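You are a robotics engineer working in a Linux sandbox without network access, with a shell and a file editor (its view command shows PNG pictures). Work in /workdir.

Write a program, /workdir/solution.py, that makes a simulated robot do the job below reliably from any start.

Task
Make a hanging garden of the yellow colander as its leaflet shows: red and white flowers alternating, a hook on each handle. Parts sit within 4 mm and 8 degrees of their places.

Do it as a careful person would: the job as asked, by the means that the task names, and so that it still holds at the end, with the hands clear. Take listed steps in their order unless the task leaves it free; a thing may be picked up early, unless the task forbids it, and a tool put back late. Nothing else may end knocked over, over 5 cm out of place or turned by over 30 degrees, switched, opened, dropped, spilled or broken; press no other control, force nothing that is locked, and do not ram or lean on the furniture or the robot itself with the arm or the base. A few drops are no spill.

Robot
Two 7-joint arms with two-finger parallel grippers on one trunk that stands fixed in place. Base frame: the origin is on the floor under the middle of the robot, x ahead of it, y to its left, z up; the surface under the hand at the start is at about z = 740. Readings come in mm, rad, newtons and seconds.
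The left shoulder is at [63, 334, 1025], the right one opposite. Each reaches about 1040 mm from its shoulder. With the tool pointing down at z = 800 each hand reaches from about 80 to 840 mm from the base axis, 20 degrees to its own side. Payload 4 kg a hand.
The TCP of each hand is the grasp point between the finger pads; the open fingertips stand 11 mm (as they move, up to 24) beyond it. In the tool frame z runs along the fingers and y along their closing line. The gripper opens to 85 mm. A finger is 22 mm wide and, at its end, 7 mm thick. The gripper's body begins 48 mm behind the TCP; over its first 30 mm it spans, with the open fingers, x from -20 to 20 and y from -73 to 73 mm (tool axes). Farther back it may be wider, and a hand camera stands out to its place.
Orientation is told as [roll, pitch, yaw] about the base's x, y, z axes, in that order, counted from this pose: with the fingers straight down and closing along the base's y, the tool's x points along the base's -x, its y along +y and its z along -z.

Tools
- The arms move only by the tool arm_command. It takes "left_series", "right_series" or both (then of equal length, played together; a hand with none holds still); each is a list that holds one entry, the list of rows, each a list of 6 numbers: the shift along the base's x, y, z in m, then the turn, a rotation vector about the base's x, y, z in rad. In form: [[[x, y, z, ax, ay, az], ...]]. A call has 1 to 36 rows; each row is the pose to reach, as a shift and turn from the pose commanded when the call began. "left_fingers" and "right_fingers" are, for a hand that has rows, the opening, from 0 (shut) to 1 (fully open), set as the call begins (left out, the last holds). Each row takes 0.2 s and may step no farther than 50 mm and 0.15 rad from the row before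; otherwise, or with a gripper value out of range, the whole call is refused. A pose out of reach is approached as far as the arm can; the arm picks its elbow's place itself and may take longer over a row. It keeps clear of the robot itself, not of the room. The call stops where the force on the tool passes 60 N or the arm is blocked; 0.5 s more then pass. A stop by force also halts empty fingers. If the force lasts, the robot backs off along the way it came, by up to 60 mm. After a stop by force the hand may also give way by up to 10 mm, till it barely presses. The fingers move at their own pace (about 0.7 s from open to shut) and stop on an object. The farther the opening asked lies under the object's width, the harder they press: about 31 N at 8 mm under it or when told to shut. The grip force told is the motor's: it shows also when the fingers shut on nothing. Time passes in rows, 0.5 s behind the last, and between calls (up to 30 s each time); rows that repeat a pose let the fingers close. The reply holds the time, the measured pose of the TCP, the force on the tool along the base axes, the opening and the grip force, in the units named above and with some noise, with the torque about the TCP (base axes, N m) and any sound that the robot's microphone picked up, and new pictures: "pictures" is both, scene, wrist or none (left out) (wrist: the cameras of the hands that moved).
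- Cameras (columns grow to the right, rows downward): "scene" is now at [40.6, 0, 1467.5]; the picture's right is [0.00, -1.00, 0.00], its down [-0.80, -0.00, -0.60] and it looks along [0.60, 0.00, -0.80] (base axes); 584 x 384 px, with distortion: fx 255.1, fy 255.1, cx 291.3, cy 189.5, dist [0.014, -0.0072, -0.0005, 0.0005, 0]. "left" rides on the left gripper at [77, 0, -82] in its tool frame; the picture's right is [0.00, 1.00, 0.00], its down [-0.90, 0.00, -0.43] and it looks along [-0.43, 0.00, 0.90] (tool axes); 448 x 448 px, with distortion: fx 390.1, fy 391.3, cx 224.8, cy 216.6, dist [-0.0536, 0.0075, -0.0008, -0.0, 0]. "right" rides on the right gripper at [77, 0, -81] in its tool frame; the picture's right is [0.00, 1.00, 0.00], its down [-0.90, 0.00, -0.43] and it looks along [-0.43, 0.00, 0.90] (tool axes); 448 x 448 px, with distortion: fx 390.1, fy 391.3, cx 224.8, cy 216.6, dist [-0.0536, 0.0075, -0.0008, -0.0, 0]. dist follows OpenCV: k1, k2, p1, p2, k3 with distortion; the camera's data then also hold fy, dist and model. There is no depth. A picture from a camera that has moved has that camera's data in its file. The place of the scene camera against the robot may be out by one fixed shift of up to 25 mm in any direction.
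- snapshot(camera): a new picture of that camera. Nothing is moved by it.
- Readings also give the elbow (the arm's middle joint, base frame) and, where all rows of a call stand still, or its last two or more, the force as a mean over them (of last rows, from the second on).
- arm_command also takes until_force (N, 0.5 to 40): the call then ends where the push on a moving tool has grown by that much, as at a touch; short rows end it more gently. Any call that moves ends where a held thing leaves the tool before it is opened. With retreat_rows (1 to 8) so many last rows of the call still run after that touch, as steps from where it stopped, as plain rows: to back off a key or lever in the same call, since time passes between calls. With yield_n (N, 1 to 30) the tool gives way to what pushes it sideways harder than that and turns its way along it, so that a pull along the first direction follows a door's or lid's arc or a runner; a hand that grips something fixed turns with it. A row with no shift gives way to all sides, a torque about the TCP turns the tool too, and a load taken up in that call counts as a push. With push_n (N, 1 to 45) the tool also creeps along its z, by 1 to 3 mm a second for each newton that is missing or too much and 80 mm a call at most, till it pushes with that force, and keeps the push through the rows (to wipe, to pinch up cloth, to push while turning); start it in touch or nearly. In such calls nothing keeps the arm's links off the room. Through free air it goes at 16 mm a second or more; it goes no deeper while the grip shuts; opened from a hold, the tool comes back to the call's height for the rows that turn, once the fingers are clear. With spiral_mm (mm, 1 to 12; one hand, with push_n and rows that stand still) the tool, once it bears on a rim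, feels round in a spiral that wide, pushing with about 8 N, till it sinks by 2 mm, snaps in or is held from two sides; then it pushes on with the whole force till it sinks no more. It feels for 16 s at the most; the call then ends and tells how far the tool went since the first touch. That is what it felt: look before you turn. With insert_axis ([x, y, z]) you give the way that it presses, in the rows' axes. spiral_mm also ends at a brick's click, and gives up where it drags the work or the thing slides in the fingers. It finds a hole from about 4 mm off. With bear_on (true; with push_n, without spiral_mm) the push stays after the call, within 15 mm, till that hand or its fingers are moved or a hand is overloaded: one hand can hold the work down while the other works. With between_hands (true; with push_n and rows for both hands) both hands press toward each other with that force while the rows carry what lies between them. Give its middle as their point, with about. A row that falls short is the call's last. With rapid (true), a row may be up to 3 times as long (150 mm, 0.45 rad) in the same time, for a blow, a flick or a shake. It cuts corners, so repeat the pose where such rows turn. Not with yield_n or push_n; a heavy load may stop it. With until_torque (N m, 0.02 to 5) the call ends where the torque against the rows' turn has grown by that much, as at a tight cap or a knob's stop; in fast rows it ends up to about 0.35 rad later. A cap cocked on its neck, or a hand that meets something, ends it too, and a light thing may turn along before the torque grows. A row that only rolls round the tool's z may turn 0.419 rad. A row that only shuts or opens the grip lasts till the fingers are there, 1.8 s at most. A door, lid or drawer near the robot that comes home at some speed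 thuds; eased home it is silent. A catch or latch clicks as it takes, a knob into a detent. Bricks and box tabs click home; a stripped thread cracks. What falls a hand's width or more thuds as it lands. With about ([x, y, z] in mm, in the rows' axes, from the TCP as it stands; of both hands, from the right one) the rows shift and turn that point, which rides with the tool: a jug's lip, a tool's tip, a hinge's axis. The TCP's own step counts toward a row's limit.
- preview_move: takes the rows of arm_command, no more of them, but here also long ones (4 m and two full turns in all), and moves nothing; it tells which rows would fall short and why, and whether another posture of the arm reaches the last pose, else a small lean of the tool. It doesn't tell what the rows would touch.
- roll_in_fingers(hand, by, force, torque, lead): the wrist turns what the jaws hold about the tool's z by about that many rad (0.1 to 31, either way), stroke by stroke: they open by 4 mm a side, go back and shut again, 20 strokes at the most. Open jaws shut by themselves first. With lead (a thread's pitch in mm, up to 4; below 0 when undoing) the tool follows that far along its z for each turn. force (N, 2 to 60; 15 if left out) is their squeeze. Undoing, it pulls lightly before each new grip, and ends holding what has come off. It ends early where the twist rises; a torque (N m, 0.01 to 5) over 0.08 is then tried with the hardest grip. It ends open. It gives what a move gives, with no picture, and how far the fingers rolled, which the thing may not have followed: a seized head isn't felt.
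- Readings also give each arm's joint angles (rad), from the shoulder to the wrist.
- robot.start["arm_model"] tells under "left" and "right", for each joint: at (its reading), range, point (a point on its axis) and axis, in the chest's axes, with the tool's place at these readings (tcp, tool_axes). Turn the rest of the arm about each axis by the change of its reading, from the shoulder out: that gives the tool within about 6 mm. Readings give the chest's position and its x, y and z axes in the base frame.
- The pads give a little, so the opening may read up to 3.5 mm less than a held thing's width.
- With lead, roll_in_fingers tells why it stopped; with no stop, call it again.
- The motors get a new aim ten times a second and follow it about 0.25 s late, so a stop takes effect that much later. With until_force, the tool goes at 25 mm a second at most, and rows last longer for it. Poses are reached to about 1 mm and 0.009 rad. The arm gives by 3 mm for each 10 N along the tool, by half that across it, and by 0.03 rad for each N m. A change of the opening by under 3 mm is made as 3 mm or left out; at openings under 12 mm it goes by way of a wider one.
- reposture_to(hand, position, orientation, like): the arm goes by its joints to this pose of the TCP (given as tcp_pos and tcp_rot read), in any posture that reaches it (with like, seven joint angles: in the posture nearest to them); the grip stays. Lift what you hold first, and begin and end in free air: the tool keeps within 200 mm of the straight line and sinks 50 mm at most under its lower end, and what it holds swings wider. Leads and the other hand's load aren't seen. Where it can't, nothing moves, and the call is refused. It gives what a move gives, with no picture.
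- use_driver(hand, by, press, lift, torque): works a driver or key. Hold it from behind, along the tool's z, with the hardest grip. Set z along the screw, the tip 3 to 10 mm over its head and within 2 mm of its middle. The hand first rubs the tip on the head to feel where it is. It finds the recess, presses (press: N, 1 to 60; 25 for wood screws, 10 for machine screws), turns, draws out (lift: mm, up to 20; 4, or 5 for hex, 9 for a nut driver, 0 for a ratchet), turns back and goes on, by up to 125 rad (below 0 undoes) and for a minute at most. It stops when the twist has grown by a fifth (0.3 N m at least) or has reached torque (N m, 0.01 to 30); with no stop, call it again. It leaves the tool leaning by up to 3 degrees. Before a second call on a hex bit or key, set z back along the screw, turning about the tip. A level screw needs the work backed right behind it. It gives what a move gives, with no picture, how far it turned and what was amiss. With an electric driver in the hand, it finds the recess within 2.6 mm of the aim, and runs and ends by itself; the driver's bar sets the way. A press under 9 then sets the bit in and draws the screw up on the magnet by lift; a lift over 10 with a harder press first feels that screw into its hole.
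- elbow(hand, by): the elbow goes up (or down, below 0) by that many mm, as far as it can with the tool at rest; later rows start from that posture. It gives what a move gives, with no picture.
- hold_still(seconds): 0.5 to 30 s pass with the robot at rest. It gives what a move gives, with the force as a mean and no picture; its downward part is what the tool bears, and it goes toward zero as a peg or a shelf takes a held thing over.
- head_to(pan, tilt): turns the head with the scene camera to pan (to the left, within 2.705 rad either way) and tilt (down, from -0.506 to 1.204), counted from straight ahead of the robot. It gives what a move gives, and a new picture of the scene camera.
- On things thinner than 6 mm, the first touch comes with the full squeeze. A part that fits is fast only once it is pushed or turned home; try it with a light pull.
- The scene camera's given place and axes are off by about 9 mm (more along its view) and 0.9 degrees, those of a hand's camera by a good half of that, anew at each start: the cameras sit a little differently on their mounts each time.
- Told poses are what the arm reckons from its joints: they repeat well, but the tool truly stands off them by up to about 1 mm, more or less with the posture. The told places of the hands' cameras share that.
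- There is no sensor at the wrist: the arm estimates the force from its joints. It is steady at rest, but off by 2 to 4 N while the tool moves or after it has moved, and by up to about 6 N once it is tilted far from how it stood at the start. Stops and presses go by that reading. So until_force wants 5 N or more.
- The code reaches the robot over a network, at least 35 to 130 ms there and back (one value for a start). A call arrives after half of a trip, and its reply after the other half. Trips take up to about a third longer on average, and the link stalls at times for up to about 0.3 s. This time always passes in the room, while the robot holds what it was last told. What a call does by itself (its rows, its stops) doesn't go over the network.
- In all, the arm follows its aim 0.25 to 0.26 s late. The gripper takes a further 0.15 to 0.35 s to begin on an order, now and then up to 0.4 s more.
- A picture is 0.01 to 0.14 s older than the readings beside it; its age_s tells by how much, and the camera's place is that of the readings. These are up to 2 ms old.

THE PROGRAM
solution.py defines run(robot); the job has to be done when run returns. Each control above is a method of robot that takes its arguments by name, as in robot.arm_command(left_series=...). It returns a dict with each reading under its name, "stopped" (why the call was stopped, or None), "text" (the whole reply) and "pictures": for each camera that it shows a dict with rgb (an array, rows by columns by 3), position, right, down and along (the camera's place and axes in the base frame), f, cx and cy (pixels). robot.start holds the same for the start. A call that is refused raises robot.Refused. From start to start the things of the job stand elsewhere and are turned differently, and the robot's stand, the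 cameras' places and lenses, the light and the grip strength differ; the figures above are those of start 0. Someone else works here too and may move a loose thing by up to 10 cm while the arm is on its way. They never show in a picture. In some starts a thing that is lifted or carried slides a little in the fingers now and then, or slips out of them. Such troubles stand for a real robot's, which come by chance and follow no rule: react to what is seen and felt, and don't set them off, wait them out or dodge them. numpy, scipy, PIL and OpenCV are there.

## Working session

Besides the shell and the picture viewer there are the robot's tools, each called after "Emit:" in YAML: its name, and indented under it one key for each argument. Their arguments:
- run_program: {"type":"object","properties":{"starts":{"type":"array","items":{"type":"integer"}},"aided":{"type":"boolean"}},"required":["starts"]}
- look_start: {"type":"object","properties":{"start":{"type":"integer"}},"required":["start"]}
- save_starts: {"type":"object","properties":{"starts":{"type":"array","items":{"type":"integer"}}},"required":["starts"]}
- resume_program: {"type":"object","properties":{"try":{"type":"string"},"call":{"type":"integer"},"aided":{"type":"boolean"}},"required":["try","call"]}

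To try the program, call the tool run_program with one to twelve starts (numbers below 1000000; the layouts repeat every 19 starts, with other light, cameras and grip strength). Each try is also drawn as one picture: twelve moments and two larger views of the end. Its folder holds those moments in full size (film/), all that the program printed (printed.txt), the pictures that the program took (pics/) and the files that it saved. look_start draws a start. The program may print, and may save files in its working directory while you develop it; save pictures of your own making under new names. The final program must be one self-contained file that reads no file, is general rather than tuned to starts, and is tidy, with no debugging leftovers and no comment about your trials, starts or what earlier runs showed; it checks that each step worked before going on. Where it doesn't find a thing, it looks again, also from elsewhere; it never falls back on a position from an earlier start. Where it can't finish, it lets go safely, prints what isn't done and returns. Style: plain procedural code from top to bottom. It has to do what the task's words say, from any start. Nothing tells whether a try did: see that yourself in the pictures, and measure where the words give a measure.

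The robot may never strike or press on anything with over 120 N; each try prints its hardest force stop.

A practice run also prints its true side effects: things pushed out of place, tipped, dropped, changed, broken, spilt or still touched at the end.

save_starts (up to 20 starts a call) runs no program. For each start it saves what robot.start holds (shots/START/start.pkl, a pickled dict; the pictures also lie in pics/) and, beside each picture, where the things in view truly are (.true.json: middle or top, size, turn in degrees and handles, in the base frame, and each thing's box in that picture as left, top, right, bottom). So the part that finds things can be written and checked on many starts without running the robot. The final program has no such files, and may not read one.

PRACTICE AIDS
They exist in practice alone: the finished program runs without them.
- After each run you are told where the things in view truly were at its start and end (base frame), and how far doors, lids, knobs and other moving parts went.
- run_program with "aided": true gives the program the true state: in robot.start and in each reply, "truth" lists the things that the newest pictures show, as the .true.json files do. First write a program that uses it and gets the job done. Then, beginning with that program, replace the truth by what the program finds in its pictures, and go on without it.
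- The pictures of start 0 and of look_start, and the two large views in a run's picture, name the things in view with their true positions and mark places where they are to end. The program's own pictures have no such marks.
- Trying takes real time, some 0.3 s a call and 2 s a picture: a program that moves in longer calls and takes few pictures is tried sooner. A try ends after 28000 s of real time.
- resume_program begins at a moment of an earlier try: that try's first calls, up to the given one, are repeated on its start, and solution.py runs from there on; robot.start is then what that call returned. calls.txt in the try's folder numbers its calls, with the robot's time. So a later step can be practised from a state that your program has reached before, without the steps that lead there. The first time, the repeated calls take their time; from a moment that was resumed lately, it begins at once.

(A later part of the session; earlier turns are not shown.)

Emit:
run_program:
  starts: [132,133,135,136,137,138,139,140,141,142,143,147]

```text
start 132: the program ran to its end; ended at 1139 s after 695 calls; force stops 0; side effects: none; picture: runs/066_start132/film.png
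truly, at the start (base frame, mm): yellow colander middle [625.0, -26.0, 805.0], turned -174.0 degrees; blue cup stopper middle [733.0, 375.0, 756.0], turned 166.0 degrees; cork pot disc middle [487.0, 265.0, 751.0], turned 77.0 degrees; clay watering cup middle [749.0, 156.0, 780.0], turned -90.0 degrees; round drain pad middle [821.0, 301.0, 750.0], turned 97.0 degrees; white flower plug middle [702.0, -532.0, 788.0], turned -118.0 degrees; red flower plug middle [856.0, -491.0, 788.0], turned 120.0 degrees; little clay pot middle [435.0, -353.0, 767.0], turned -30.0 degrees; white flower plug middle [359.0, -445.0, 788.0], turned 12.0 degrees; little clay pot middle [630.0, -306.0, 767.0], turned -84.0 degrees; red flower plug middle [591.0, -542.0, 788.0], turned 141.0 degrees; little clay pot middle [639.0, -445.0, 767.0], turned -173.0 degrees; large steel hook middle [744.0, -274.0, 770.0], turned -85.0 degrees; little clay pot middle [658.0, -212.0, 767.0], turned -96.0 degrees; red flower plug middle [859.0, -392.0, 788.0], turned 117.0 degrees; little clay pot middle [408.0, -236.0, 767.0], turned 44.0 degrees
truly, at the end (base frame, mm): yellow colander middle [626.0, -26.0, 805.0], turned -174.0 degrees; blue cup stopper middle [626.0, -26.0, 911.0], turned 106.0 degrees; cork pot disc middle [626.0, -26.0, 875.0], turned 66.0 degrees; clay watering cup middle [627.0, -26.0, 864.0], turned -102.0 degrees; white flower plug middle [618.0, 49.0, 882.0], turned -129.0 degrees; red flower plug middle [556.0, 4.0, 882.0], turned 121.0 degrees; little clay pot middle [618.0, 50.0, 857.0], turned 75.0 degrees; white flower plug middle [566.0, -72.0, 882.0], turned 121.0 degrees; little clay pot middle [689.0, 19.0, 857.0], turned -54.0 degrees; red flower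 plug middle [690.0, 18.0, 882.0], turned 153.0 degrees; little clay pot middle [556.0, 5.0, 857.0], turned 172.0 degrees; large steel hook middle [491.0, -42.0, 845.0], turned -174.0 degrees; little clay pot middle [565.0, -72.0, 857.0], turned -99.0 degrees; red flower plug middle [635.0, -104.0, 882.0], turned -146.0 degrees; little clay pot middle [635.0, -104.0, 857.0], turned 106.0 degrees; little clay pot middle [697.0, -58.0, 857.0], turned 124.0 degrees
The hanging garden is finished.

start 133: the program ran to its end; ended at 1069 s after 663 calls; force stops 0; side effects: none; picture: runs/066_start133/film.png
truly, at the start (base frame, mm): yellow colander middle [560.0, 19.0, 805.0], turned -88.0 degrees; blue cup stopper middle [830.0, 306.0, 756.0], turned 171.0 degrees; cork pot disc middle [450.0, 331.0, 751.0], turned 163.0 degrees; clay watering cup middle [900.0, 300.0, 780.0], turned 84.0 degrees; round drain pad middle [749.0, 377.0, 750.0], turned -85.0 degrees; white flower plug middle [687.0, -425.0, 788.0], turned -122.0 degrees; red flower plug middle [356.0, -322.0, 788.0], turned -10.0 degrees; little clay pot middle [471.0, -536.0, 767.0], turned -153.0 degrees; white flower plug middle [493.0, -325.0, 788.0], turned -171.0 degrees; little clay pot middle [586.0, -457.0, 767.0], turned 167.0 degrees; red flower plug middle [524.0, -229.0, 788.0], turned -61.0 degrees; little clay pot middle [601.0, -273.0, 767.0], turned -90.0 degrees; large steel hook middle [748.0, -278.0, 770.0], turned -72.0 degrees; little clay pot middle [628.0, -188.0, 767.0], turned 120.0 degrees; red flower plug middle [747.0, -12.0, 788.0], turned 85.0 degrees; little clay pot middle [574.0, -369.0, 767.0], turned 85.0 degrees
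truly, at the end (base frame, mm): yellow colander middle [560.0, 19.0, 805.0], turned -88.0 degrees; blue cup stopper middle [560.0, 17.0, 911.0], turned 141.0 degrees; cork pot disc middle [560.0, 19.0, 875.0], turned 152.0 degrees; clay watering cup middle [560.0, 18.0, 864.0], turned 53.0 degrees; white flower plug middle [601.0, -47.0, 882.0], turned 19.0 degrees; red flower plug middle [518.0, 83.0, 882.0], turned -80.0 degrees; little clay pot middle [595.0, 87.0, 857.0], turned -63.0 degrees; white flower plug middle [595.0, 87.0, 882.0], turned -151.0 degrees; little clay pot middle [518.0, 84.0, 857.0], turned 156.0 degrees; red flower plug middle [638.0, 20.0, 882.0], turned -113.0 degrees; little clay pot middle [524.0, -51.0, 857.0], turned -18.0 degrees; little clay pot middle [482.0, 15.0, 857.0], turned 82.0 degrees; red flower plug middle [524.0, -50.0, 882.0], turned 54.0 degrees; little clay pot middle [601.0, -48.0, 857.0], turned -166.0 degrees; little clay pot middle [638.0, 21.0, 857.0], turned 62.0 degrees; white flower plug middle [482.0, 15.0, 882.0], turned -170.0 degrees
The hanging garden is finished.

start 135: the program ran to its end; ended at 1309 s after 741 calls; force stops 0; side effects: none; picture: runs/066_start135/film.png
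truly, at the start (base frame, mm): yellow colander middle [566.0, 83.0, 805.0], turned 4.0 degrees; blue cup stopper middle [671.0, 316.0, 756.0], turned -89.0 degrees; cork pot disc middle [499.0, 370.0, 751.0], turned 2.0 degrees; clay watering cup middle [888.0, 319.0, 780.0], turned -108.0 degrees; round drain pad middle [827.0, 526.0, 750.0], turned -179.0 degrees; white flower plug middle [654.0, -339.0, 788.0], turned 137.0 degrees; red flower plug middle [548.0, -366.0, 788.0], turned -162.0 degrees; little clay pot middle [600.0, -166.0, 767.0], turned -17.0 degrees; white flower plug middle [353.0, -61.0, 788.0], turned -79.0 degrees; little clay pot middle [345.0, -216.0, 767.0], turned -48.0 degrees; red flower plug middle [820.0, -426.0, 788.0], turned -103.0 degrees; little clay pot middle [451.0, -268.0, 767.0], turned -153.0 degrees; little clay pot middle [699.0, -151.0, 767.0], turned -114.0 degrees; red flower plug middle [594.0, -257.0, 788.0], turned 113.0 degrees; little clay pot middle [847.0, -266.0, 767.0], turned 129.0 degrees; little clay pot middle [395.0, -366.0, 767.0], turned -48.0 degrees
truly, at the end (base frame, mm): yellow colander middle [566.0, 83.0, 805.0], turned 4.0 degrees; blue cup stopper middle [567.0, 84.0, 911.0], turned -116.0 degrees; cork pot disc middle [566.0, 83.0, 875.0], turned -56.0 degrees; clay watering cup middle [566.0, 83.0, 864.0], turned 60.0 degrees; white flower plug middle [559.0, 161.0, 882.0], turned 105.0 degrees; red flower plug middle [572.0, 8.0, 882.0], turned -85.0 degrees; little clay pot middle [502.0, 40.0, 857.0], turned 41.0 degrees; white flower plug middle [636.0, 50.0, 882.0], turned -19.0 degrees; little clay pot middle [572.0, 8.0, 857.0], turned 45.0 degrees; red flower plug middle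 [497.0, 116.0, 882.0], turned -104.0 degrees; little clay pot middle [559.0, 161.0, 857.0], turned -53.0 degrees; little clay pot middle [629.0, 128.0, 857.0], turned -53.0 degrees; red flower plug middle [630.0, 128.0, 882.0], turned -176.0 degrees; little clay pot middle [636.0, 49.0, 857.0], turned 89.0 degrees; little clay pot middle [496.0, 117.0, 857.0], turned -45.0 degrees; white flower plug middle [503.0, 40.0, 882.0], turned 32.0 degrees
The hanging garden is finished.

start 136: the program ran to its end; ended at 1033 s after 657 calls; force stops 0; side effects: none; picture: runs/066_start136/film.png
truly, at the start (base frame, mm): yellow colander middle [584.0, 60.0, 805.0], turned -90.0 degrees; blue cup stopper middle [747.0, 543.0, 756.0], turned 10.0 degrees; cork pot disc middle [495.0, 392.0, 751.0], turned -92.0 degrees; clay watering cup middle [753.0, 194.0, 780.0], turned -154.0 degrees; round drain pad middle [758.0, 391.0, 750.0], turned 127.0 degrees; white flower plug middle [412.0, -71.0, 788.0], turned -26.0 degrees; red flower plug middle [836.0, -376.0, 788.0], turned -171.0 degrees; little clay pot middle [565.0, -260.0, 767.0], turned -111.0 degrees; white flower plug middle [524.0, -347.0, 788.0], turned -3.0 degrees; little clay pot middle [891.0, -234.0, 767.0], turned 70.0 degrees; red flower plug middle [681.0, -148.0, 788.0], turned 117.0 degrees; little clay pot middle [327.0, 18.0, 767.0], turned 76.0 degrees; large steel hook middle [766.0, -207.0, 770.0], turned -98.0 degrees; little clay pot middle [646.0, -473.0, 767.0], turned -149.0 degrees; red flower plug middle [794.0, -479.0, 788.0], turned 99.0 degrees; little clay pot middle [679.0, -223.0, 767.0], turned -89.0 degrees
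truly, at the end (base frame, mm): yellow colander middle [584.0, 60.0, 805.0], turned -90.0 degrees; blue cup stopper middle [585.0, 61.0, 911.0], turned -40.0 degrees; cork pot disc middle [583.0, 59.0, 875.0], turned -151.0 degrees; clay watering cup middle [584.0, 61.0, 864.0], turned 176.0 degrees; white flower plug middle [509.0, 60.0, 882.0], turned -47.0 degrees; red flower plug middle [547.0, 127.0, 882.0], turned 151.0 degrees; little clay pot middle [622.0, -9.0, 857.0], turned -34.0 degrees; white flower plug middle [622.0, -8.0, 882.0], turned 97.0 degrees; little clay pot middle [545.0, -7.0, 857.0], turned 92.0 degrees; red flower plug middle [545.0, -6.0, 882.0], turned 146.0 degrees; little clay pot middle [624.0, 126.0, 857.0], turned 176.0 degrees; large steel hook middle [584.0, -76.0, 845.0], turned -90.0 degrees; little clay pot middle [546.0, 126.0, 857.0], turned -11.0 degrees; red flower plug middle [661.0, 58.0, 882.0], turned 166.0 degrees; little clay pot middle [508.0, 61.0, 857.0], turned -136.0 degrees; little clay pot middle [660.0, 58.0, 857.0], turned -104.0 degrees
The hanging garden is finished.

start 137: the program ran to its end; ended at 1061 s after 652 calls; force stops 0; side effects: none; picture: runs/066_start137/film.png
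truly, at the start (base frame, mm): yellow colander middle [503.0, 137.0, 805.0], turned -179.0 degrees; blue cup stopper middle [867.0, 507.0, 756.0], turned 99.0 degrees; cork pot disc middle [482.0, 464.0, 751.0], turned 138.0 degrees; clay watering cup middle [895.0, 424.0, 780.0], turned 180.0 degrees; round drain pad middle [737.0, 363.0, 750.0], turned -17.0 degrees; white flower plug middle [725.0, -354.0, 788.0], turned -50.0 degrees; red flower plug middle [557.0, -187.0, 788.0], turned -177.0 degrees; little clay pot middle [433.0, -306.0, 767.0], turned -142.0 degrees; white flower plug middle [537.0, -299.0, 788.0], turned -84.0 degrees; little clay pot middle [526.0, -416.0, 767.0], turned -167.0 degrees; red flower plug middle [676.0, -83.0, 788.0], turned -119.0 degrees; little clay pot middle [644.0, -219.0, 767.0], turned -94.0 degrees; large steel hook middle [758.0, -135.0, 770.0], turned -95.0 degrees; little clay pot middle [716.0, 44.0, 767.0], turned 17.0 degrees; red flower plug middle [872.0, -149.0, 788.0], turned 175.0 degrees; little clay pot middle [620.0, -320.0, 767.0], turned 151.0 degrees
truly, at the end (base frame, mm): yellow colander middle [503.0, 137.0, 805.0], turned -179.0 degrees; blue cup stopper middle [504.0, 136.0, 911.0], turned 89.0 degrees; cork pot disc middle [502.0, 137.0, 875.0], turned 122.0 degrees; clay watering cup middle [503.0, 137.0, 864.0], turned -170.0 degrees; white flower plug middle [502.0, 214.0, 882.0], turned -19.0 degrees; red flower plug middle [435.0, 173.0, 882.0], turned 154.0 degrees; little clay pot middle [505.0, 59.0, 857.0], turned -64.0 degrees; white flower plug middle [571.0, 100.0, 882.0], turned 16.0 degrees; little clay pot middle [437.0, 97.0, 857.0], turned -127.0 degrees; red flower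 plug middle [570.0, 178.0, 882.0], turned -108.0 degrees; little clay pot middle [571.0, 99.0, 857.0], turned -147.0 degrees; large steel hook middle [366.0, 135.0, 845.0], turned -179.0 degrees; little clay pot middle [569.0, 177.0, 857.0], turned 85.0 degrees; red flower plug middle [506.0, 59.0, 882.0], turned -115.0 degrees; little clay pot middle [434.0, 174.0, 857.0], turned 130.0 degrees; little clay pot middle [501.0, 215.0, 857.0], turned -137.0 degrees
The hanging garden is finished.

start 138: the program ran to its end; ended at 1100 s after 656 calls; force stops 0; side effects: none; picture: runs/066_start138/film.png
truly, at the start (base frame, mm): yellow colander middle [421.0, -19.0, 805.0], turned -3.0 degrees; blue cup stopper middle [681.0, 296.0, 756.0], turned -110.0 degrees; cork pot disc middle [504.0, 354.0, 751.0], turned 5.0 degrees; clay watering cup middle [624.0, 157.0, 780.0], turned 135.0 degrees; round drain pad middle [865.0, 215.0, 750.0], turned 43.0 degrees; white flower plug middle [647.0, -284.0, 788.0], turned -68.0 degrees; red flower plug middle [601.0, -386.0, 788.0], turned -35.0 degrees; little clay pot middle [519.0, -333.0, 767.0], turned -79.0 degrees; white flower plug middle [489.0, -438.0, 788.0], turned 178.0 degrees; little clay pot middle [913.0, -345.0, 767.0], turned 95.0 degrees; red flower plug middle [666.0, -494.0, 788.0], turned 70.0 degrees; little clay pot middle [601.0, -201.0, 767.0], turned -111.0 degrees; large steel hook middle [756.0, -259.0, 770.0], turned -86.0 degrees; little clay pot middle [747.0, -144.0, 767.0], turned -108.0 degrees; red flower plug middle [779.0, -477.0, 788.0], turned -54.0 degrees; little clay pot middle [420.0, -264.0, 767.0], turned -166.0 degrees
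truly, at the end (base frame, mm): yellow colander middle [421.0, -19.0, 805.0], turned -3.0 degrees; blue cup stopper middle [421.0, -18.0, 911.0], turned -150.0 degrees; cork pot disc middle [420.0, -18.0, 875.0], turned -63.0 degrees; clay watering cup middle [420.0, -18.0, 864.0], turned 114.0 degrees; white flower plug middle [417.0, -94.0, 882.0], turned 0.0 degrees; red flower plug middle [485.0, -60.0, 882.0], turned 105.0 degrees; little clay pot middle [416.0, -94.0, 857.0], turned 32.0 degrees; white flower plug middle [356.0, 24.0, 882.0], turned 170.0 degrees; little clay pot middle [351.0, -53.0, 857.0], turned 176.0 degrees; red flower plug middle [352.0, -53.0, 882.0], turned 120.0 degrees; little clay pot middle [356.0, 23.0, 857.0], turned -128.0 degrees; large steel hook middle [284.0, -12.0, 845.0], turned 176.0 degrees; little clay pot middle [424.0, 59.0, 857.0], turned -156.0 degrees; red flower plug middle [424.0, 60.0, 882.0], turned 86.0 degrees; little clay pot middle [485.0, -61.0, 857.0], turned 132.0 degrees; little clay pot middle [489.0, 17.0, 857.0], turned 90.0 degrees
The hanging garden is finished.

start 139: the program ran to its end; ended at 1092 s after 663 calls; force stops 0; side effects: none; picture: runs/066_start139/film.png
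truly, at the start (base frame, mm): yellow colander middle [481.0, 99.0, 805.0], turned 115.0 degrees; blue cup stopper middle [704.0, 38.0, 756.0], turned -156.0 degrees; cork pot disc middle [506.0, 450.0, 751.0], turned 100.0 degrees; clay watering cup middle [737.0, 135.0, 780.0], turned 52.0 degrees; round drain pad middle [713.0, 297.0, 750.0], turned 51.0 degrees; white flower plug middle [756.0, -451.0, 788.0], turned -115.0 degrees; red flower plug middle [391.0, -166.0, 788.0], turned 17.0 degrees; little clay pot middle [511.0, -139.0, 767.0], turned -18.0 degrees; white flower plug middle [440.0, -363.0, 788.0], turned 13.0 degrees; little clay pot middle [680.0, -137.0, 767.0], turned -63.0 degrees; red flower plug middle [551.0, -430.0, 788.0], turned 172.0 degrees; little clay pot middle [484.0, -281.0, 767.0], turned 154.0 degrees; large steel hook middle [733.0, -232.0, 770.0], turned -80.0 degrees; little clay pot middle [822.0, -234.0, 767.0], turned 90.0 degrees; red flower plug middle [744.0, -47.0, 788.0], turned -8.0 degrees; little clay pot middle [629.0, -357.0, 767.0], turned 82.0 degrees
truly, at the end (base frame, mm): yellow colander middle [481.0, 99.0, 805.0], turned 115.0 degrees; blue cup stopper middle [481.0, 99.0, 911.0], turned -137.0 degrees; cork pot disc middle [481.0, 99.0, 875.0], turned 55.0 degrees; clay watering cup middle [481.0, 99.0, 864.0], turned 41.0 degrees; white flower plug middle [487.0, 177.0, 882.0], turned 25.0 degrees; red flower plug middle [474.0, 23.0, 882.0], turned 55.0 degrees; little clay pot middle [543.0, 55.0, 857.0], turned 85.0 degrees; white flower plug middle [411.0, 67.0, 882.0], turned 49.0 degrees; little clay pot middle [551.0, 132.0, 857.0], turned -3.0 degrees; red flower plug middle [551.0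, 132.0, 882.0], turned -107.0 degrees; little clay pot middle [419.0, 143.0, 857.0], turned 115.0 degrees; little clay pot middle [488.0, 176.0, 857.0], turned 179.0 degrees; red flower plug middle [418.0, 143.0, 882.0], turned -48.0 degrees; little clay pot middle [474.0, 24.0, 857.0], turned 161.0 degrees; little clay pot middle [411.0, 67.0, 857.0], turned -27.0 degrees; white flower plug middle [544.0, 56.0, 882.0], turned -144.0 degrees
The hanging garden is finished.

start 140: the program ran to its end; ended at 1118 s after 662 calls; force stops 0; side effects: none; picture: runs/066_start140/film.png
truly, at the start (base frame, mm): yellow colander middle [547.0, 55.0, 805.0], turned -93.0 degrees; blue cup stopper middle [746.0, 103.0, 756.0], turned -177.0 degrees; cork pot disc middle [490.0, 434.0, 751.0], turned -114.0 degrees; clay watering cup middle [768.0, 336.0, 780.0], turned 55.0 degrees; round drain pad middle [819.0, 502.0, 750.0], turned -61.0 degrees; white flower plug middle [565.0, -351.0, 788.0], turned 18.0 degrees; red flower plug middle [388.0, -291.0, 788.0], turned -176.0 degrees; little clay pot middle [372.0, -155.0, 767.0], turned 156.0 degrees; white flower plug middle [665.0, -511.0, 788.0], turned -90.0 degrees; little clay pot middle [740.0, 22.0, 767.0], turned 65.0 degrees; red flower plug middle [627.0, -256.0, 788.0], turned -140.0 degrees; little clay pot middle [822.0, -319.0, 767.0], turned 43.0 degrees; large steel hook middle [731.0, -266.0, 770.0], turned -104.0 degrees; little clay pot middle [613.0, -162.0, 767.0], turned 91.0 degrees; red flower plug middle [407.0, -452.0, 788.0], turned 122.0 degrees; little clay pot middle [738.0, -147.0, 767.0], turned -103.0 degrees
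truly, at the end (base frame, mm): yellow colander middle [547.0, 55.0, 805.0], turned -93.0 degrees; blue cup stopper middle [548.0, 56.0, 911.0], turned -116.0 degrees; cork pot disc middle [547.0, 55.0, 875.0], turned -153.0 degrees; clay watering cup middle [547.0, 55.0, 864.0], turned 25.0 degrees; white flower plug middle [590.0, 121.0, 882.0], turned 26.0 degrees; red flower plug middle [506.0, -9.0, 882.0], turned -165.0 degrees; little clay pot middle [512.0, 124.0, 857.0], turned -104.0 degrees; white flower plug middle [582.0, -12.0, 882.0], turned 28.0 degrees; little clay pot middle [506.0, -9.0, 857.0], turned 33.0 degrees; red flower plug middle [513.0, 124.0, 882.0], turned -160.0 degrees; little clay pot middle [582.0, -13.0, 857.0], turned 173.0 degrees; large steel hook middle [540.0, -83.0, 845.0], turned -93.0 degrees; little clay pot middle [471.0, 60.0, 857.0], turned 43.0 degrees; red flower plug middle [626.0, 51.0, 882.0], turned 100.0 degrees; little clay pot middle [590.0, 120.0, 857.0], turned -14.0 degrees; little clay pot middle [625.0, 51.0, 857.0], turned 113.0 degrees
The hanging garden is finished.

start 141: the program ran to its end; ended at 1216 s after 743 calls; force stops 0; side effects: none; picture: runs/066_start141/film.png
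truly, at the start (base frame, mm): yellow colander middle [565.0, 90.0, 805.0], turned -92.0 degrees; blue cup stopper middle [752.0, 276.0, 756.0], turned 129.0 degrees; cork pot disc middle [523.0, 412.0, 751.0], turned -21.0 degrees; clay watering cup middle [735.0, 355.0, 780.0], turned 94.0 degrees; round drain pad middle [758.0, 522.0, 750.0], turned -2.0 degrees; white flower plug middle [415.0, -329.0, 788.0], turned -79.0 degrees; red flower plug middle [812.0, -382.0, 788.0], turned 75.0 degrees; little clay pot middle [332.0, -206.0, 767.0], turned -111.0 degrees; white flower plug middle [684.0, -451.0, 788.0], turned -173.0 degrees; little clay pot middle [539.0, -229.0, 767.0], turned -173.0 degrees; red flower plug middle [639.0, -340.0, 788.0], turned -58.0 degrees; little clay pot middle [445.0, -140.0, 767.0], turned -162.0 degrees; large steel hook middle [733.0, -220.0, 770.0], turned -103.0 degrees; little clay pot middle [702.0, -108.0, 767.0], turned 78.0 degrees; red flower plug middle [893.0, -284.0, 788.0], turned -49.0 degrees; little clay pot middle [519.0, -312.0, 767.0], turned 169.0 degrees
truly, at the end (base frame, mm): yellow colander middle [565.0, 90.0, 805.0], turned -92.0 degrees; blue cup stopper middle [566.0, 91.0, 911.0], turned 97.0 degrees; cork pot disc middle [564.0, 89.0, 875.0], turned -32.0 degrees; clay watering cup middle [565.0, 89.0, 864.0], turned 64.0 degrees; white flower plug middle [488.0, 92.0, 882.0], turned -160.0 degrees; red flower plug middle [643.0, 87.0, 882.0], turned 135.0 degrees; little clay pot middle [488.0, 93.0, 857.0], turned 151.0 degrees; white flower plug middle [607.0, 155.0, 882.0], turned -145.0 degrees; little clay pot middle [601.0, 22.0, 857.0], turned -93.0 degrees; red flower plug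 middle [529.0, 158.0, 882.0], turned -79.0 degrees; little clay pot middle [529.0, 157.0, 857.0], turned -61.0 degrees; large steel hook middle [560.0, -48.0, 845.0], turned -92.0 degrees; little clay pot middle [606.0, 155.0, 857.0], turned 162.0 degrees; red flower plug middle [524.0, 24.0, 882.0], turned 11.0 degrees; little clay pot middle [524.0, 25.0, 857.0], turned 59.0 degrees; little clay pot middle [642.0, 86.0, 857.0], turned -50.0 degrees
The hanging garden is finished.

start 142: the program ran to its end; ended at 1061 s after 654 calls; force stops 0; side effects: none; picture: runs/066_start142/film.png
truly, at the start (base frame, mm): yellow colander middle [510.0, -134.0, 805.0], turned 165.0 degrees; blue cup stopper middle [884.0, 152.0, 756.0], turned 153.0 degrees; cork pot disc middle [478.0, 231.0, 751.0], turned -65.0 degrees; clay watering cup middle [828.0, 325.0, 780.0], turned -173.0 degrees; round drain pad middle [707.0, 273.0, 750.0], turned -86.0 degrees; white flower plug middle [694.0, -576.0, 788.0], turned -95.0 degrees; red flower plug middle [497.0, -471.0, 788.0], turned -44.0 degrees; little clay pot middle [837.0, -508.0, 767.0], turned -78.0 degrees; white flower plug middle [592.0, -560.0, 788.0], turned -80.0 degrees; little clay pot middle [639.0, -341.0, 767.0], turned 96.0 degrees; red flower plug middle [416.0, -600.0, 788.0], turned -135.0 degrees; little clay pot middle [387.0, -356.0, 767.0], turned 15.0 degrees; large steel hook middle [734.0, -361.0, 770.0], turned -94.0 degrees; little clay pot middle [726.0, -685.0, 767.0], turned -120.0 degrees; red flower plug middle [688.0, -503.0, 788.0], turned -87.0 degrees; little clay pot middle [607.0, -433.0, 767.0], turned 42.0 degrees
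truly, at the end (base frame, mm): yellow colander middle [510.0, -134.0, 805.0], turned 165.0 degrees; blue cup stopper middle [509.0, -136.0, 911.0], turned 114.0 degrees; cork pot disc middle [510.0, -135.0, 875.0], turned -75.0 degrees; clay watering cup middle [510.0, -135.0, 864.0], turned 137.0 degrees; white flower plug middle [489.0, -211.0, 882.0], turned 35.0 degrees; red flower plug middle [529.0, -61.0, 882.0], turned 98.0 degrees; little clay pot middle [435.0, -156.0, 857.0], turned 1.0 degrees; white flower plug middle [455.0, -83.0, 882.0], turned -91.0 degrees; little clay pot middle [563.0, -191.0, 857.0], turned 49.0 degrees; red flower plug middle [563.0, -191.0, 882.0], turned 24.0 degrees; little clay pot middle [455.0, -82.0, 857.0], turned -16.0 degrees; large steel hook middle [641.0, -172.0, 845.0], turned -15.0 degrees; little clay pot middle [530.0, -60.0, 857.0], turned -1.0 degrees; red flower plug middle [435.0, -156.0, 882.0], turned -47.0 degrees; little clay pot middle [584.0, -116.0, 857.0], turned 71.0 degrees; little clay pot middle [489.0, -210.0, 857.0], turned -134.0 degrees
The hanging garden is finished.

start 143: the program ran to its end; ended at 758 s after 422 calls; force stops 0; side effects: none; picture: runs/066_start143/film.png
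truly, at the start (base frame, mm): yellow colander middle [525.0, -62.0, 805.0], turned -180.0 degrees; blue cup stopper middle [462.0, 189.0, 756.0], turned -86.0 degrees; cork pot disc middle [811.0, 294.0, 751.0], turned 81.0 degrees; clay watering cup middle [558.0, 404.0, 780.0], turned -52.0 degrees; round drain pad middle [729.0, 49.0, 750.0], turned -70.0 degrees; white flower plug middle [664.0, -608.0, 788.0], turned 140.0 degrees; red flower plug middle [481.0, -244.0, 788.0], turned 99.0 degrees; little clay pot middle [516.0, -629.0, 767.0], turned 93.0 degrees; white flower plug middle [331.0, -315.0, 788.0], turned 147.0 degrees; little clay pot middle [591.0, -236.0, 767.0], turned -113.0 degrees; red flower plug middle [631.0, -400.0, 788.0], turned -105.0 degrees; little clay pot middle [460.0, -510.0, 767.0], turned 141.0 degrees; large steel hook middle [734.0, -283.0, 770.0], turned -103.0 degrees; little clay pot middle [545.0, -374.0, 767.0], turned 66.0 degrees; red flower plug middle [757.0, -543.0, 788.0], turned -103.0 degrees; little clay pot middle [754.0, -626.0, 767.0], turned 1.0 degrees
truly, at the end (base frame, mm): yellow colander middle [524.0, -13.0, 830.0], turned 141.0 degrees; blue cup stopper middle [462.0, 189.0, 756.0], turned -86.0 degrees; cork pot disc middle [488.0, -67.0, 854.0], turned -13.0 degrees; clay watering cup middle [493.0, -59.0, 849.0], turned 152.0 degrees; round drain pad middle [533.0, 1.0, 809.0], turned -154.0 degrees; white flower plug middle [661.0, -606.0, 788.0], turned 140.0 degrees; red flower plug middle [481.0, -244.0, 788.0], turned 99.0 degrees; little clay pot middle [530.0, -101.0, 795.0], turned 0.0 degrees; white flower plug middle [331.0, -315.0, 788.0], turned 147.0 degrees; little clay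 pot middle [373.0, -508.0, 767.0], turned 150.0 degrees; red flower plug middle [631.0, -400.0, 788.0], turned -105.0 degrees; little clay pot middle [525.0, -47.0, 914.0], turned -152.0 degrees; little clay pot middle [464.0, -67.0, 777.0], turned 129.0 degrees; red flower plug middle [757.0, -543.0, 788.0], turned -103.0 degrees; little clay pot middle [714.0, -596.0, 763.0], turned 83.0 degrees; little clay pot middle [563.0, -89.0, 864.0], turned -64.0 degrees
Stopped: the colander was lost from sight
Not in place: 2 pot, 3 red, 3 white, 1 stopper, 2 hook

start 147: the program ran to its end; ended at 1165 s after 691 calls; force stops 0; side effects: none; picture: runs/066_start147/film.png
truly, at the start (base frame, mm): yellow colander middle [547.0, 20.0, 805.0], turned 157.0 degrees; blue cup stopper middle [746.0, 312.0, 756.0], turned 39.0 degrees; cork pot disc middle [450.0, 348.0, 751.0], turned 105.0 degrees; clay watering cup middle [717.0, 398.0, 780.0], turned 44.0 degrees; round drain pad middle [920.0, 374.0, 750.0], turned -57.0 degrees; white flower plug middle [585.0, -509.0, 788.0], turned -178.0 degrees; red flower plug middle [502.0, -313.0, 788.0], turned -80.0 degrees; little clay pot middle [397.0, -322.0, 767.0], turned 147.0 degrees; white flower plug middle [636.0, -297.0, 788.0], turned -141.0 degrees; little clay pot middle [830.0, -477.0, 767.0], turned -12.0 degrees; red flower plug middle [924.0, -330.0, 788.0], turned -39.0 degrees; little clay pot middle [493.0, -197.0, 767.0], turned -102.0 degrees; large steel hook middle [768.0, -281.0, 770.0], turned -96.0 degrees; little clay pot middle [684.0, -214.0, 767.0], turned -88.0 degrees; red flower plug middle [494.0, -462.0, 788.0], turned 28.0 degrees; little clay pot middle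 [383.0, -428.0, 767.0], turned -97.0 degrees
truly, at the end (base frame, mm): yellow colander middle [544.0, 22.0, 805.0], turned 156.0 degrees; blue cup stopper middle [545.0, 23.0, 911.0], turned 10.0 degrees; cork pot disc middle [544.0, 22.0, 875.0], turned 96.0 degrees; clay watering cup middle [544.0, 23.0, 864.0], turned 5.0 degrees; white flower plug middle [622.0, 31.0, 882.0], turned -110.0 degrees; red flower plug middle [575.0, 94.0, 882.0], turned 32.0 degrees; little clay pot middle [588.0, -40.0, 857.0], turned -105.0 degrees; white flower plug middle [513.0, -47.0, 882.0], turned -90.0 degrees; little clay pot middle [621.0, 30.0, 857.0], turned 11.0 degrees; red flower plug middle [467.0, 15.0, 882.0], turned -31.0 degrees; little clay pot middle [575.0, 94.0, 857.0], turned -30.0 degrees; large steel hook middle [418.0, 78.0, 845.0], turned 155.0 degrees; little clay pot middle [513.0, -48.0, 857.0], turned -58.0 degrees; red flower plug middle [588.0, -39.0, 882.0], turned 156.0 degrees; little clay pot middle [498.0, 84.0, 857.0], turned -114.0 degrees; little clay pot middle [467.0, 15.0, 857.0], turned -128.0 degrees
The hanging garden is finished.
```

```bash
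cd /workdir; ls runs/066_start143; cat runs/066_start143/printed.txt | tail -30; ls runs/066_start143/pics | wc -l; cat mp.py; cat mh.py; wc -l dev/*.py solution.py
```

```text
calls.txt
film
film.png
pics
printed.txt
solution.py
Stopped: the colander was lost from sight
Not in place: 2 pot, 3 red, 3 white, 1 stopper, 2 hook
188
import glob,sys,os
from PIL import Image, ImageDraw
out,r=sys.argv[1:3]; ids=sys.argv[3:]
W=330; n=4
tiles=[]
for i in ids:
    for p in glob.glob('runs/%s/pics/%s_*.png'%(r,i)):
        im=Image.open(p).convert('RGB').resize((W,W),Image.LANCZOS)
        ImageDraw.Draw(im).text((2,2),os.path.basename(p)[:-4],fill=(255,255,0))
        tiles.append(im)
M=Image.new('RGB',(n*W,((len(tiles)+n-1)//n)*W))
for i,t in enumerate(tiles): M.paste(t,((i%n)*W,(i//n)*W))
M.save(out)
import glob,sys,os
from PIL import Image, ImageDraw
runs=sys.argv[2:]
W=224
tiles=[]
for r in runs:
    ps=sorted(glob.glob('runs/%s/pics/*.png'%r), key=lambda p:int(os.path.basename(p).split('_')[0]))[-2:]
    for p in ps:
        im=Image.open(p).convert('RGB').crop((144,136,304,296)).resize((W,W),Image.LANCZOS)
        ImageDraw.Draw(im).text((2,2),r[-2:]+' '+os.path.basename(p)[:-4],fill=(255,255,0))
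        tiles.append(im)
n=6
M=Image.new('RGB',(n*W,((len(tiles)+n-1)//n)*W))
for i,t in enumerate(tiles): M.paste(t,((i%n)*W,(i//n)*W))
M.save(sys.argv[1])
   249 dev/a_motion.py
   143 dev/b_camera.py
   137 dev/c_colander.py
   162 dev/d_parts.py
   370 dev/e_plan.py
   432 dev/f_job.py
   399 dev/g_hooks.py
    41 dev/rec.py
    56 dev/z_run.py
  1902 solution.py
  3891 total
```

View /workdir/runs/066_start143/film.png

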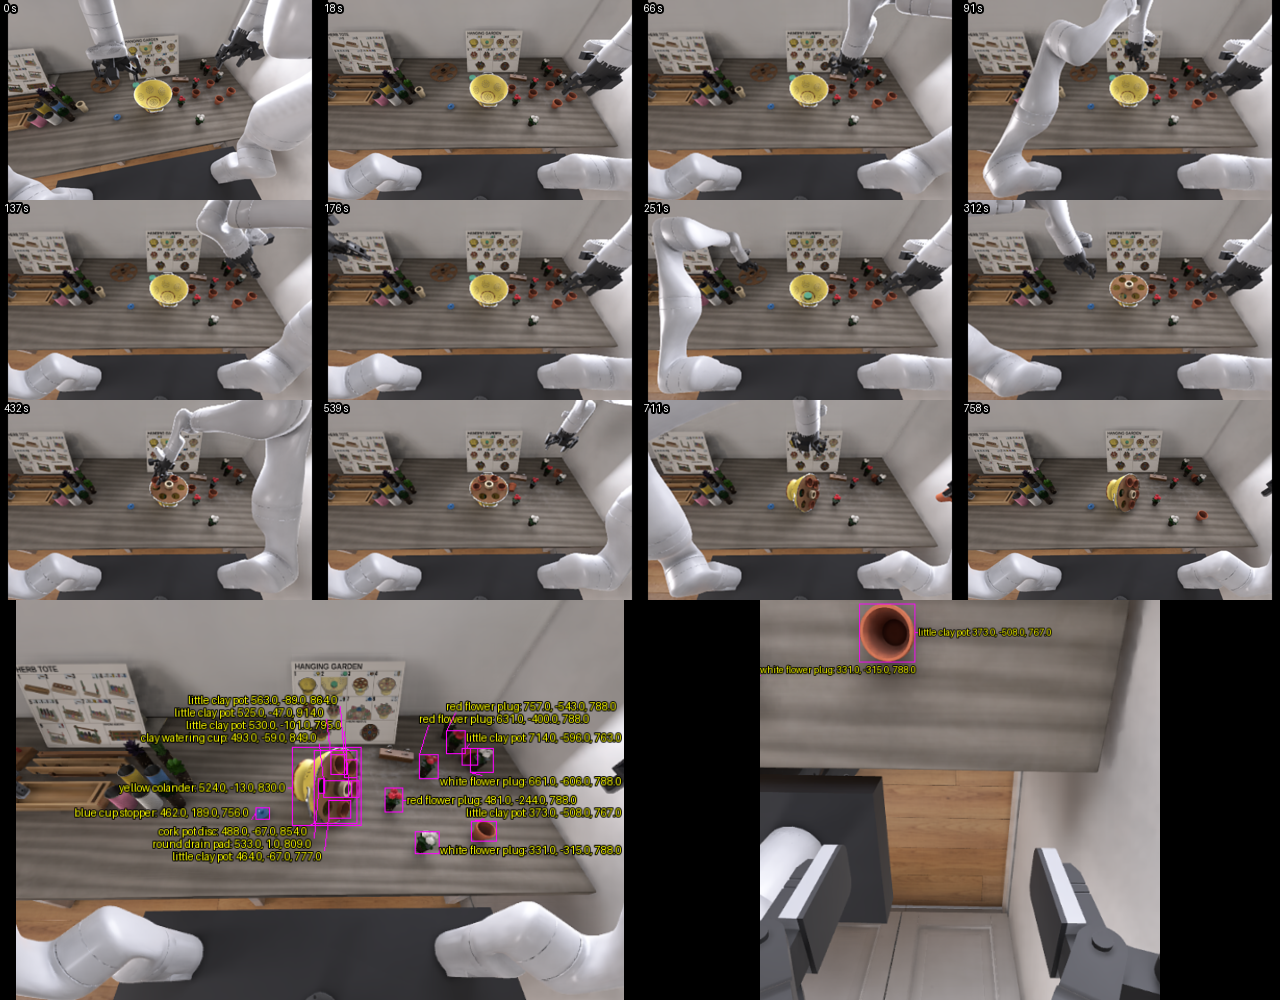

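```bash
cd /workdir; awk 'NR>=290' runs/066_start143/calls.txt | cut -c1-150 | head -140; ls runs/066_start143/pics | grep png | tail -45 | tr '\n' ' '; ls runs/066_start143/film
```

```text
290 492.1 s arm_command
291 492.2 s snapshot
292 493.3 s arm_command
293 494.9 s arm_command
294 496.8 s arm_command
295 497.6 s arm_command
296 499.0 s arm_command
297 500.2 s arm_command
298 500.4 s snapshot
299 502.6 s arm_command
300 503.4 s arm_command
301 504.5 s arm_command
302 510.4 s reposture_to
303 510.4 s snapshot
304 512.4 s arm_command
305 513.2 s arm_command
306 518.0 s reposture_to
307 518.1 s snapshot
308 520.0 s arm_command
309 520.8 s arm_command
310 527.8 s reposture_to
311 527.9 s snapshot
312 531.3 s reposture_to
313 531.4 s snapshot
314 536.3 s arm_command
315 537.1 s arm_command
316 538.8 s reposture_to
317 541.5 s reposture_to
318 542.6 s arm_command
319 542.7 s snapshot
320 546.6 s arm_command
321 546.7 s snapshot
322 547.8 s arm_command
323 549.4 s arm_command
324 551.4 s arm_command
325 552.2 s arm_command
326 553.8 s arm_command
327 555.4 s arm_command
328 558.6 s reposture_to
329 560.4 s reposture_to
330 562.4 s reposture_to
331 562.5 s snapshot
332 564.7 s arm_command
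333 565.5 s arm_command
334 566.3 s arm_command
335 570.8 s reposture_to
336 570.9 s snapshot
337 572.9 s arm_command
338 574.0 s arm_command
339 578.7 s reposture_to
340 578.8 s snapshot
341 580.8 s arm_command
342 581.6 s arm_command
343 588.5 s reposture_to
344 588.6 s snapshot
345 591.2 s reposture_to
346 593.2 s reposture_to
347 596.2 s reposture_to
348 596.3 s snapshot
349 599.1 s arm_command
350 599.9 s arm_command
351 602.4 s reposture_to
352 604.1 s reposture_to
353 605.3 s arm_command
354 605.4 s snapshot
355 609.5 s arm_command
356 609.5 s snapshot
357 610.6 s arm_command
358 613.4 s arm_command
359 615.6 s arm_command
360 616.4 s arm_command
361 617.8 s arm_command
362 619.5 s arm_command
363 624.0 s reposture_to
364 626.2 s reposture_to
365 627.9 s reposture_to
366 628.0 s snapshot
367 635.3 s arm_command
368 638.7 s arm_command
369 640.7 s arm_command
370 641.5 s arm_command
371 643.1 s arm_command
372 644.6 s arm_command
373 646.4 s reposture_to
374 648.5 s reposture_to
375 654.3 s reposture_to
376 654.4 s snapshot
377 658.1 s arm_command
378 658.9 s arm_command
379 661.0 s reposture_to
380 662.2 s arm_command
381 662.3 s snapshot
382 666.0 s arm_command
383 666.0 s snapshot
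384 667.1 s arm_command
385 668.6 s arm_command
386 670.8 s arm_command
387 671.6 s arm_command
388 673.0 s arm_command
389 674.6 s arm_command
390 676.9 s reposture_to
391 679.6 s reposture_to
392 679.7 s snapshot
393 680.9 s arm_command
394 683.8 s reposture_to
395 687.7 s reposture_to
396 689.9 s reposture_to
397 692.3 s reposture_to
398 694.4 s reposture_to
399 694.5 s snapshot
400 698.6 s reposture_to
401 698.6 s snapshot
402 705.7 s reposture_to
403 705.8 s snapshot
404 711.5 s reposture_to
405 715.5 s reposture_to
406 715.5 s snapshot
407 721.3 s reposture_to
408 726.9 s reposture_to
409 727.0 s snapshot
410 730.8 s reposture_to
411 732.8 s reposture_to
412 735.0 s reposture_to
413 738.2 s reposture_to
414 738.3 s snapshot
415 741.4 s arm_command
416 747.5 s arm_command
417 748.6 s arm_command
418 750.8 s arm_command
419 751.5 s arm_command
420 753.1 s arm_command
421 754.9 s arm_command
422 758.0 s reposture_to
228_right.png 230_right.png 237_right.png 244_right.png 247_right.png 256_right.png 259_right.png 268_right.png 275_right.png 277_right.png 286_right.png 290_right.png 298_right.png 304_right.png 307_right.png 315_right.png 317_right.png 323_right.png 329_right.png 331_right.png 338_right.png 344_right.png 348_right.png 352_right.png 354_right.png 361_right.png 363_right.png 373_right.png 379_right.png 383_right.png 387_right.png 391_right.png 398_right.png 400_right.png 410_right.png 421_right.png 426_right.png 428_right.png 438_right.png 445_left.png 447_left.png 449_left.png 453_left.png 456_left.png 461_right.png 00_0s.png
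01_18s.png
02_66s.png
03_91s.png
04_137s.png
05_176s.png
06_251s.png
07_312s.png
08_432s.png
09_539s.png
10_711s.png
11_758s.png
```

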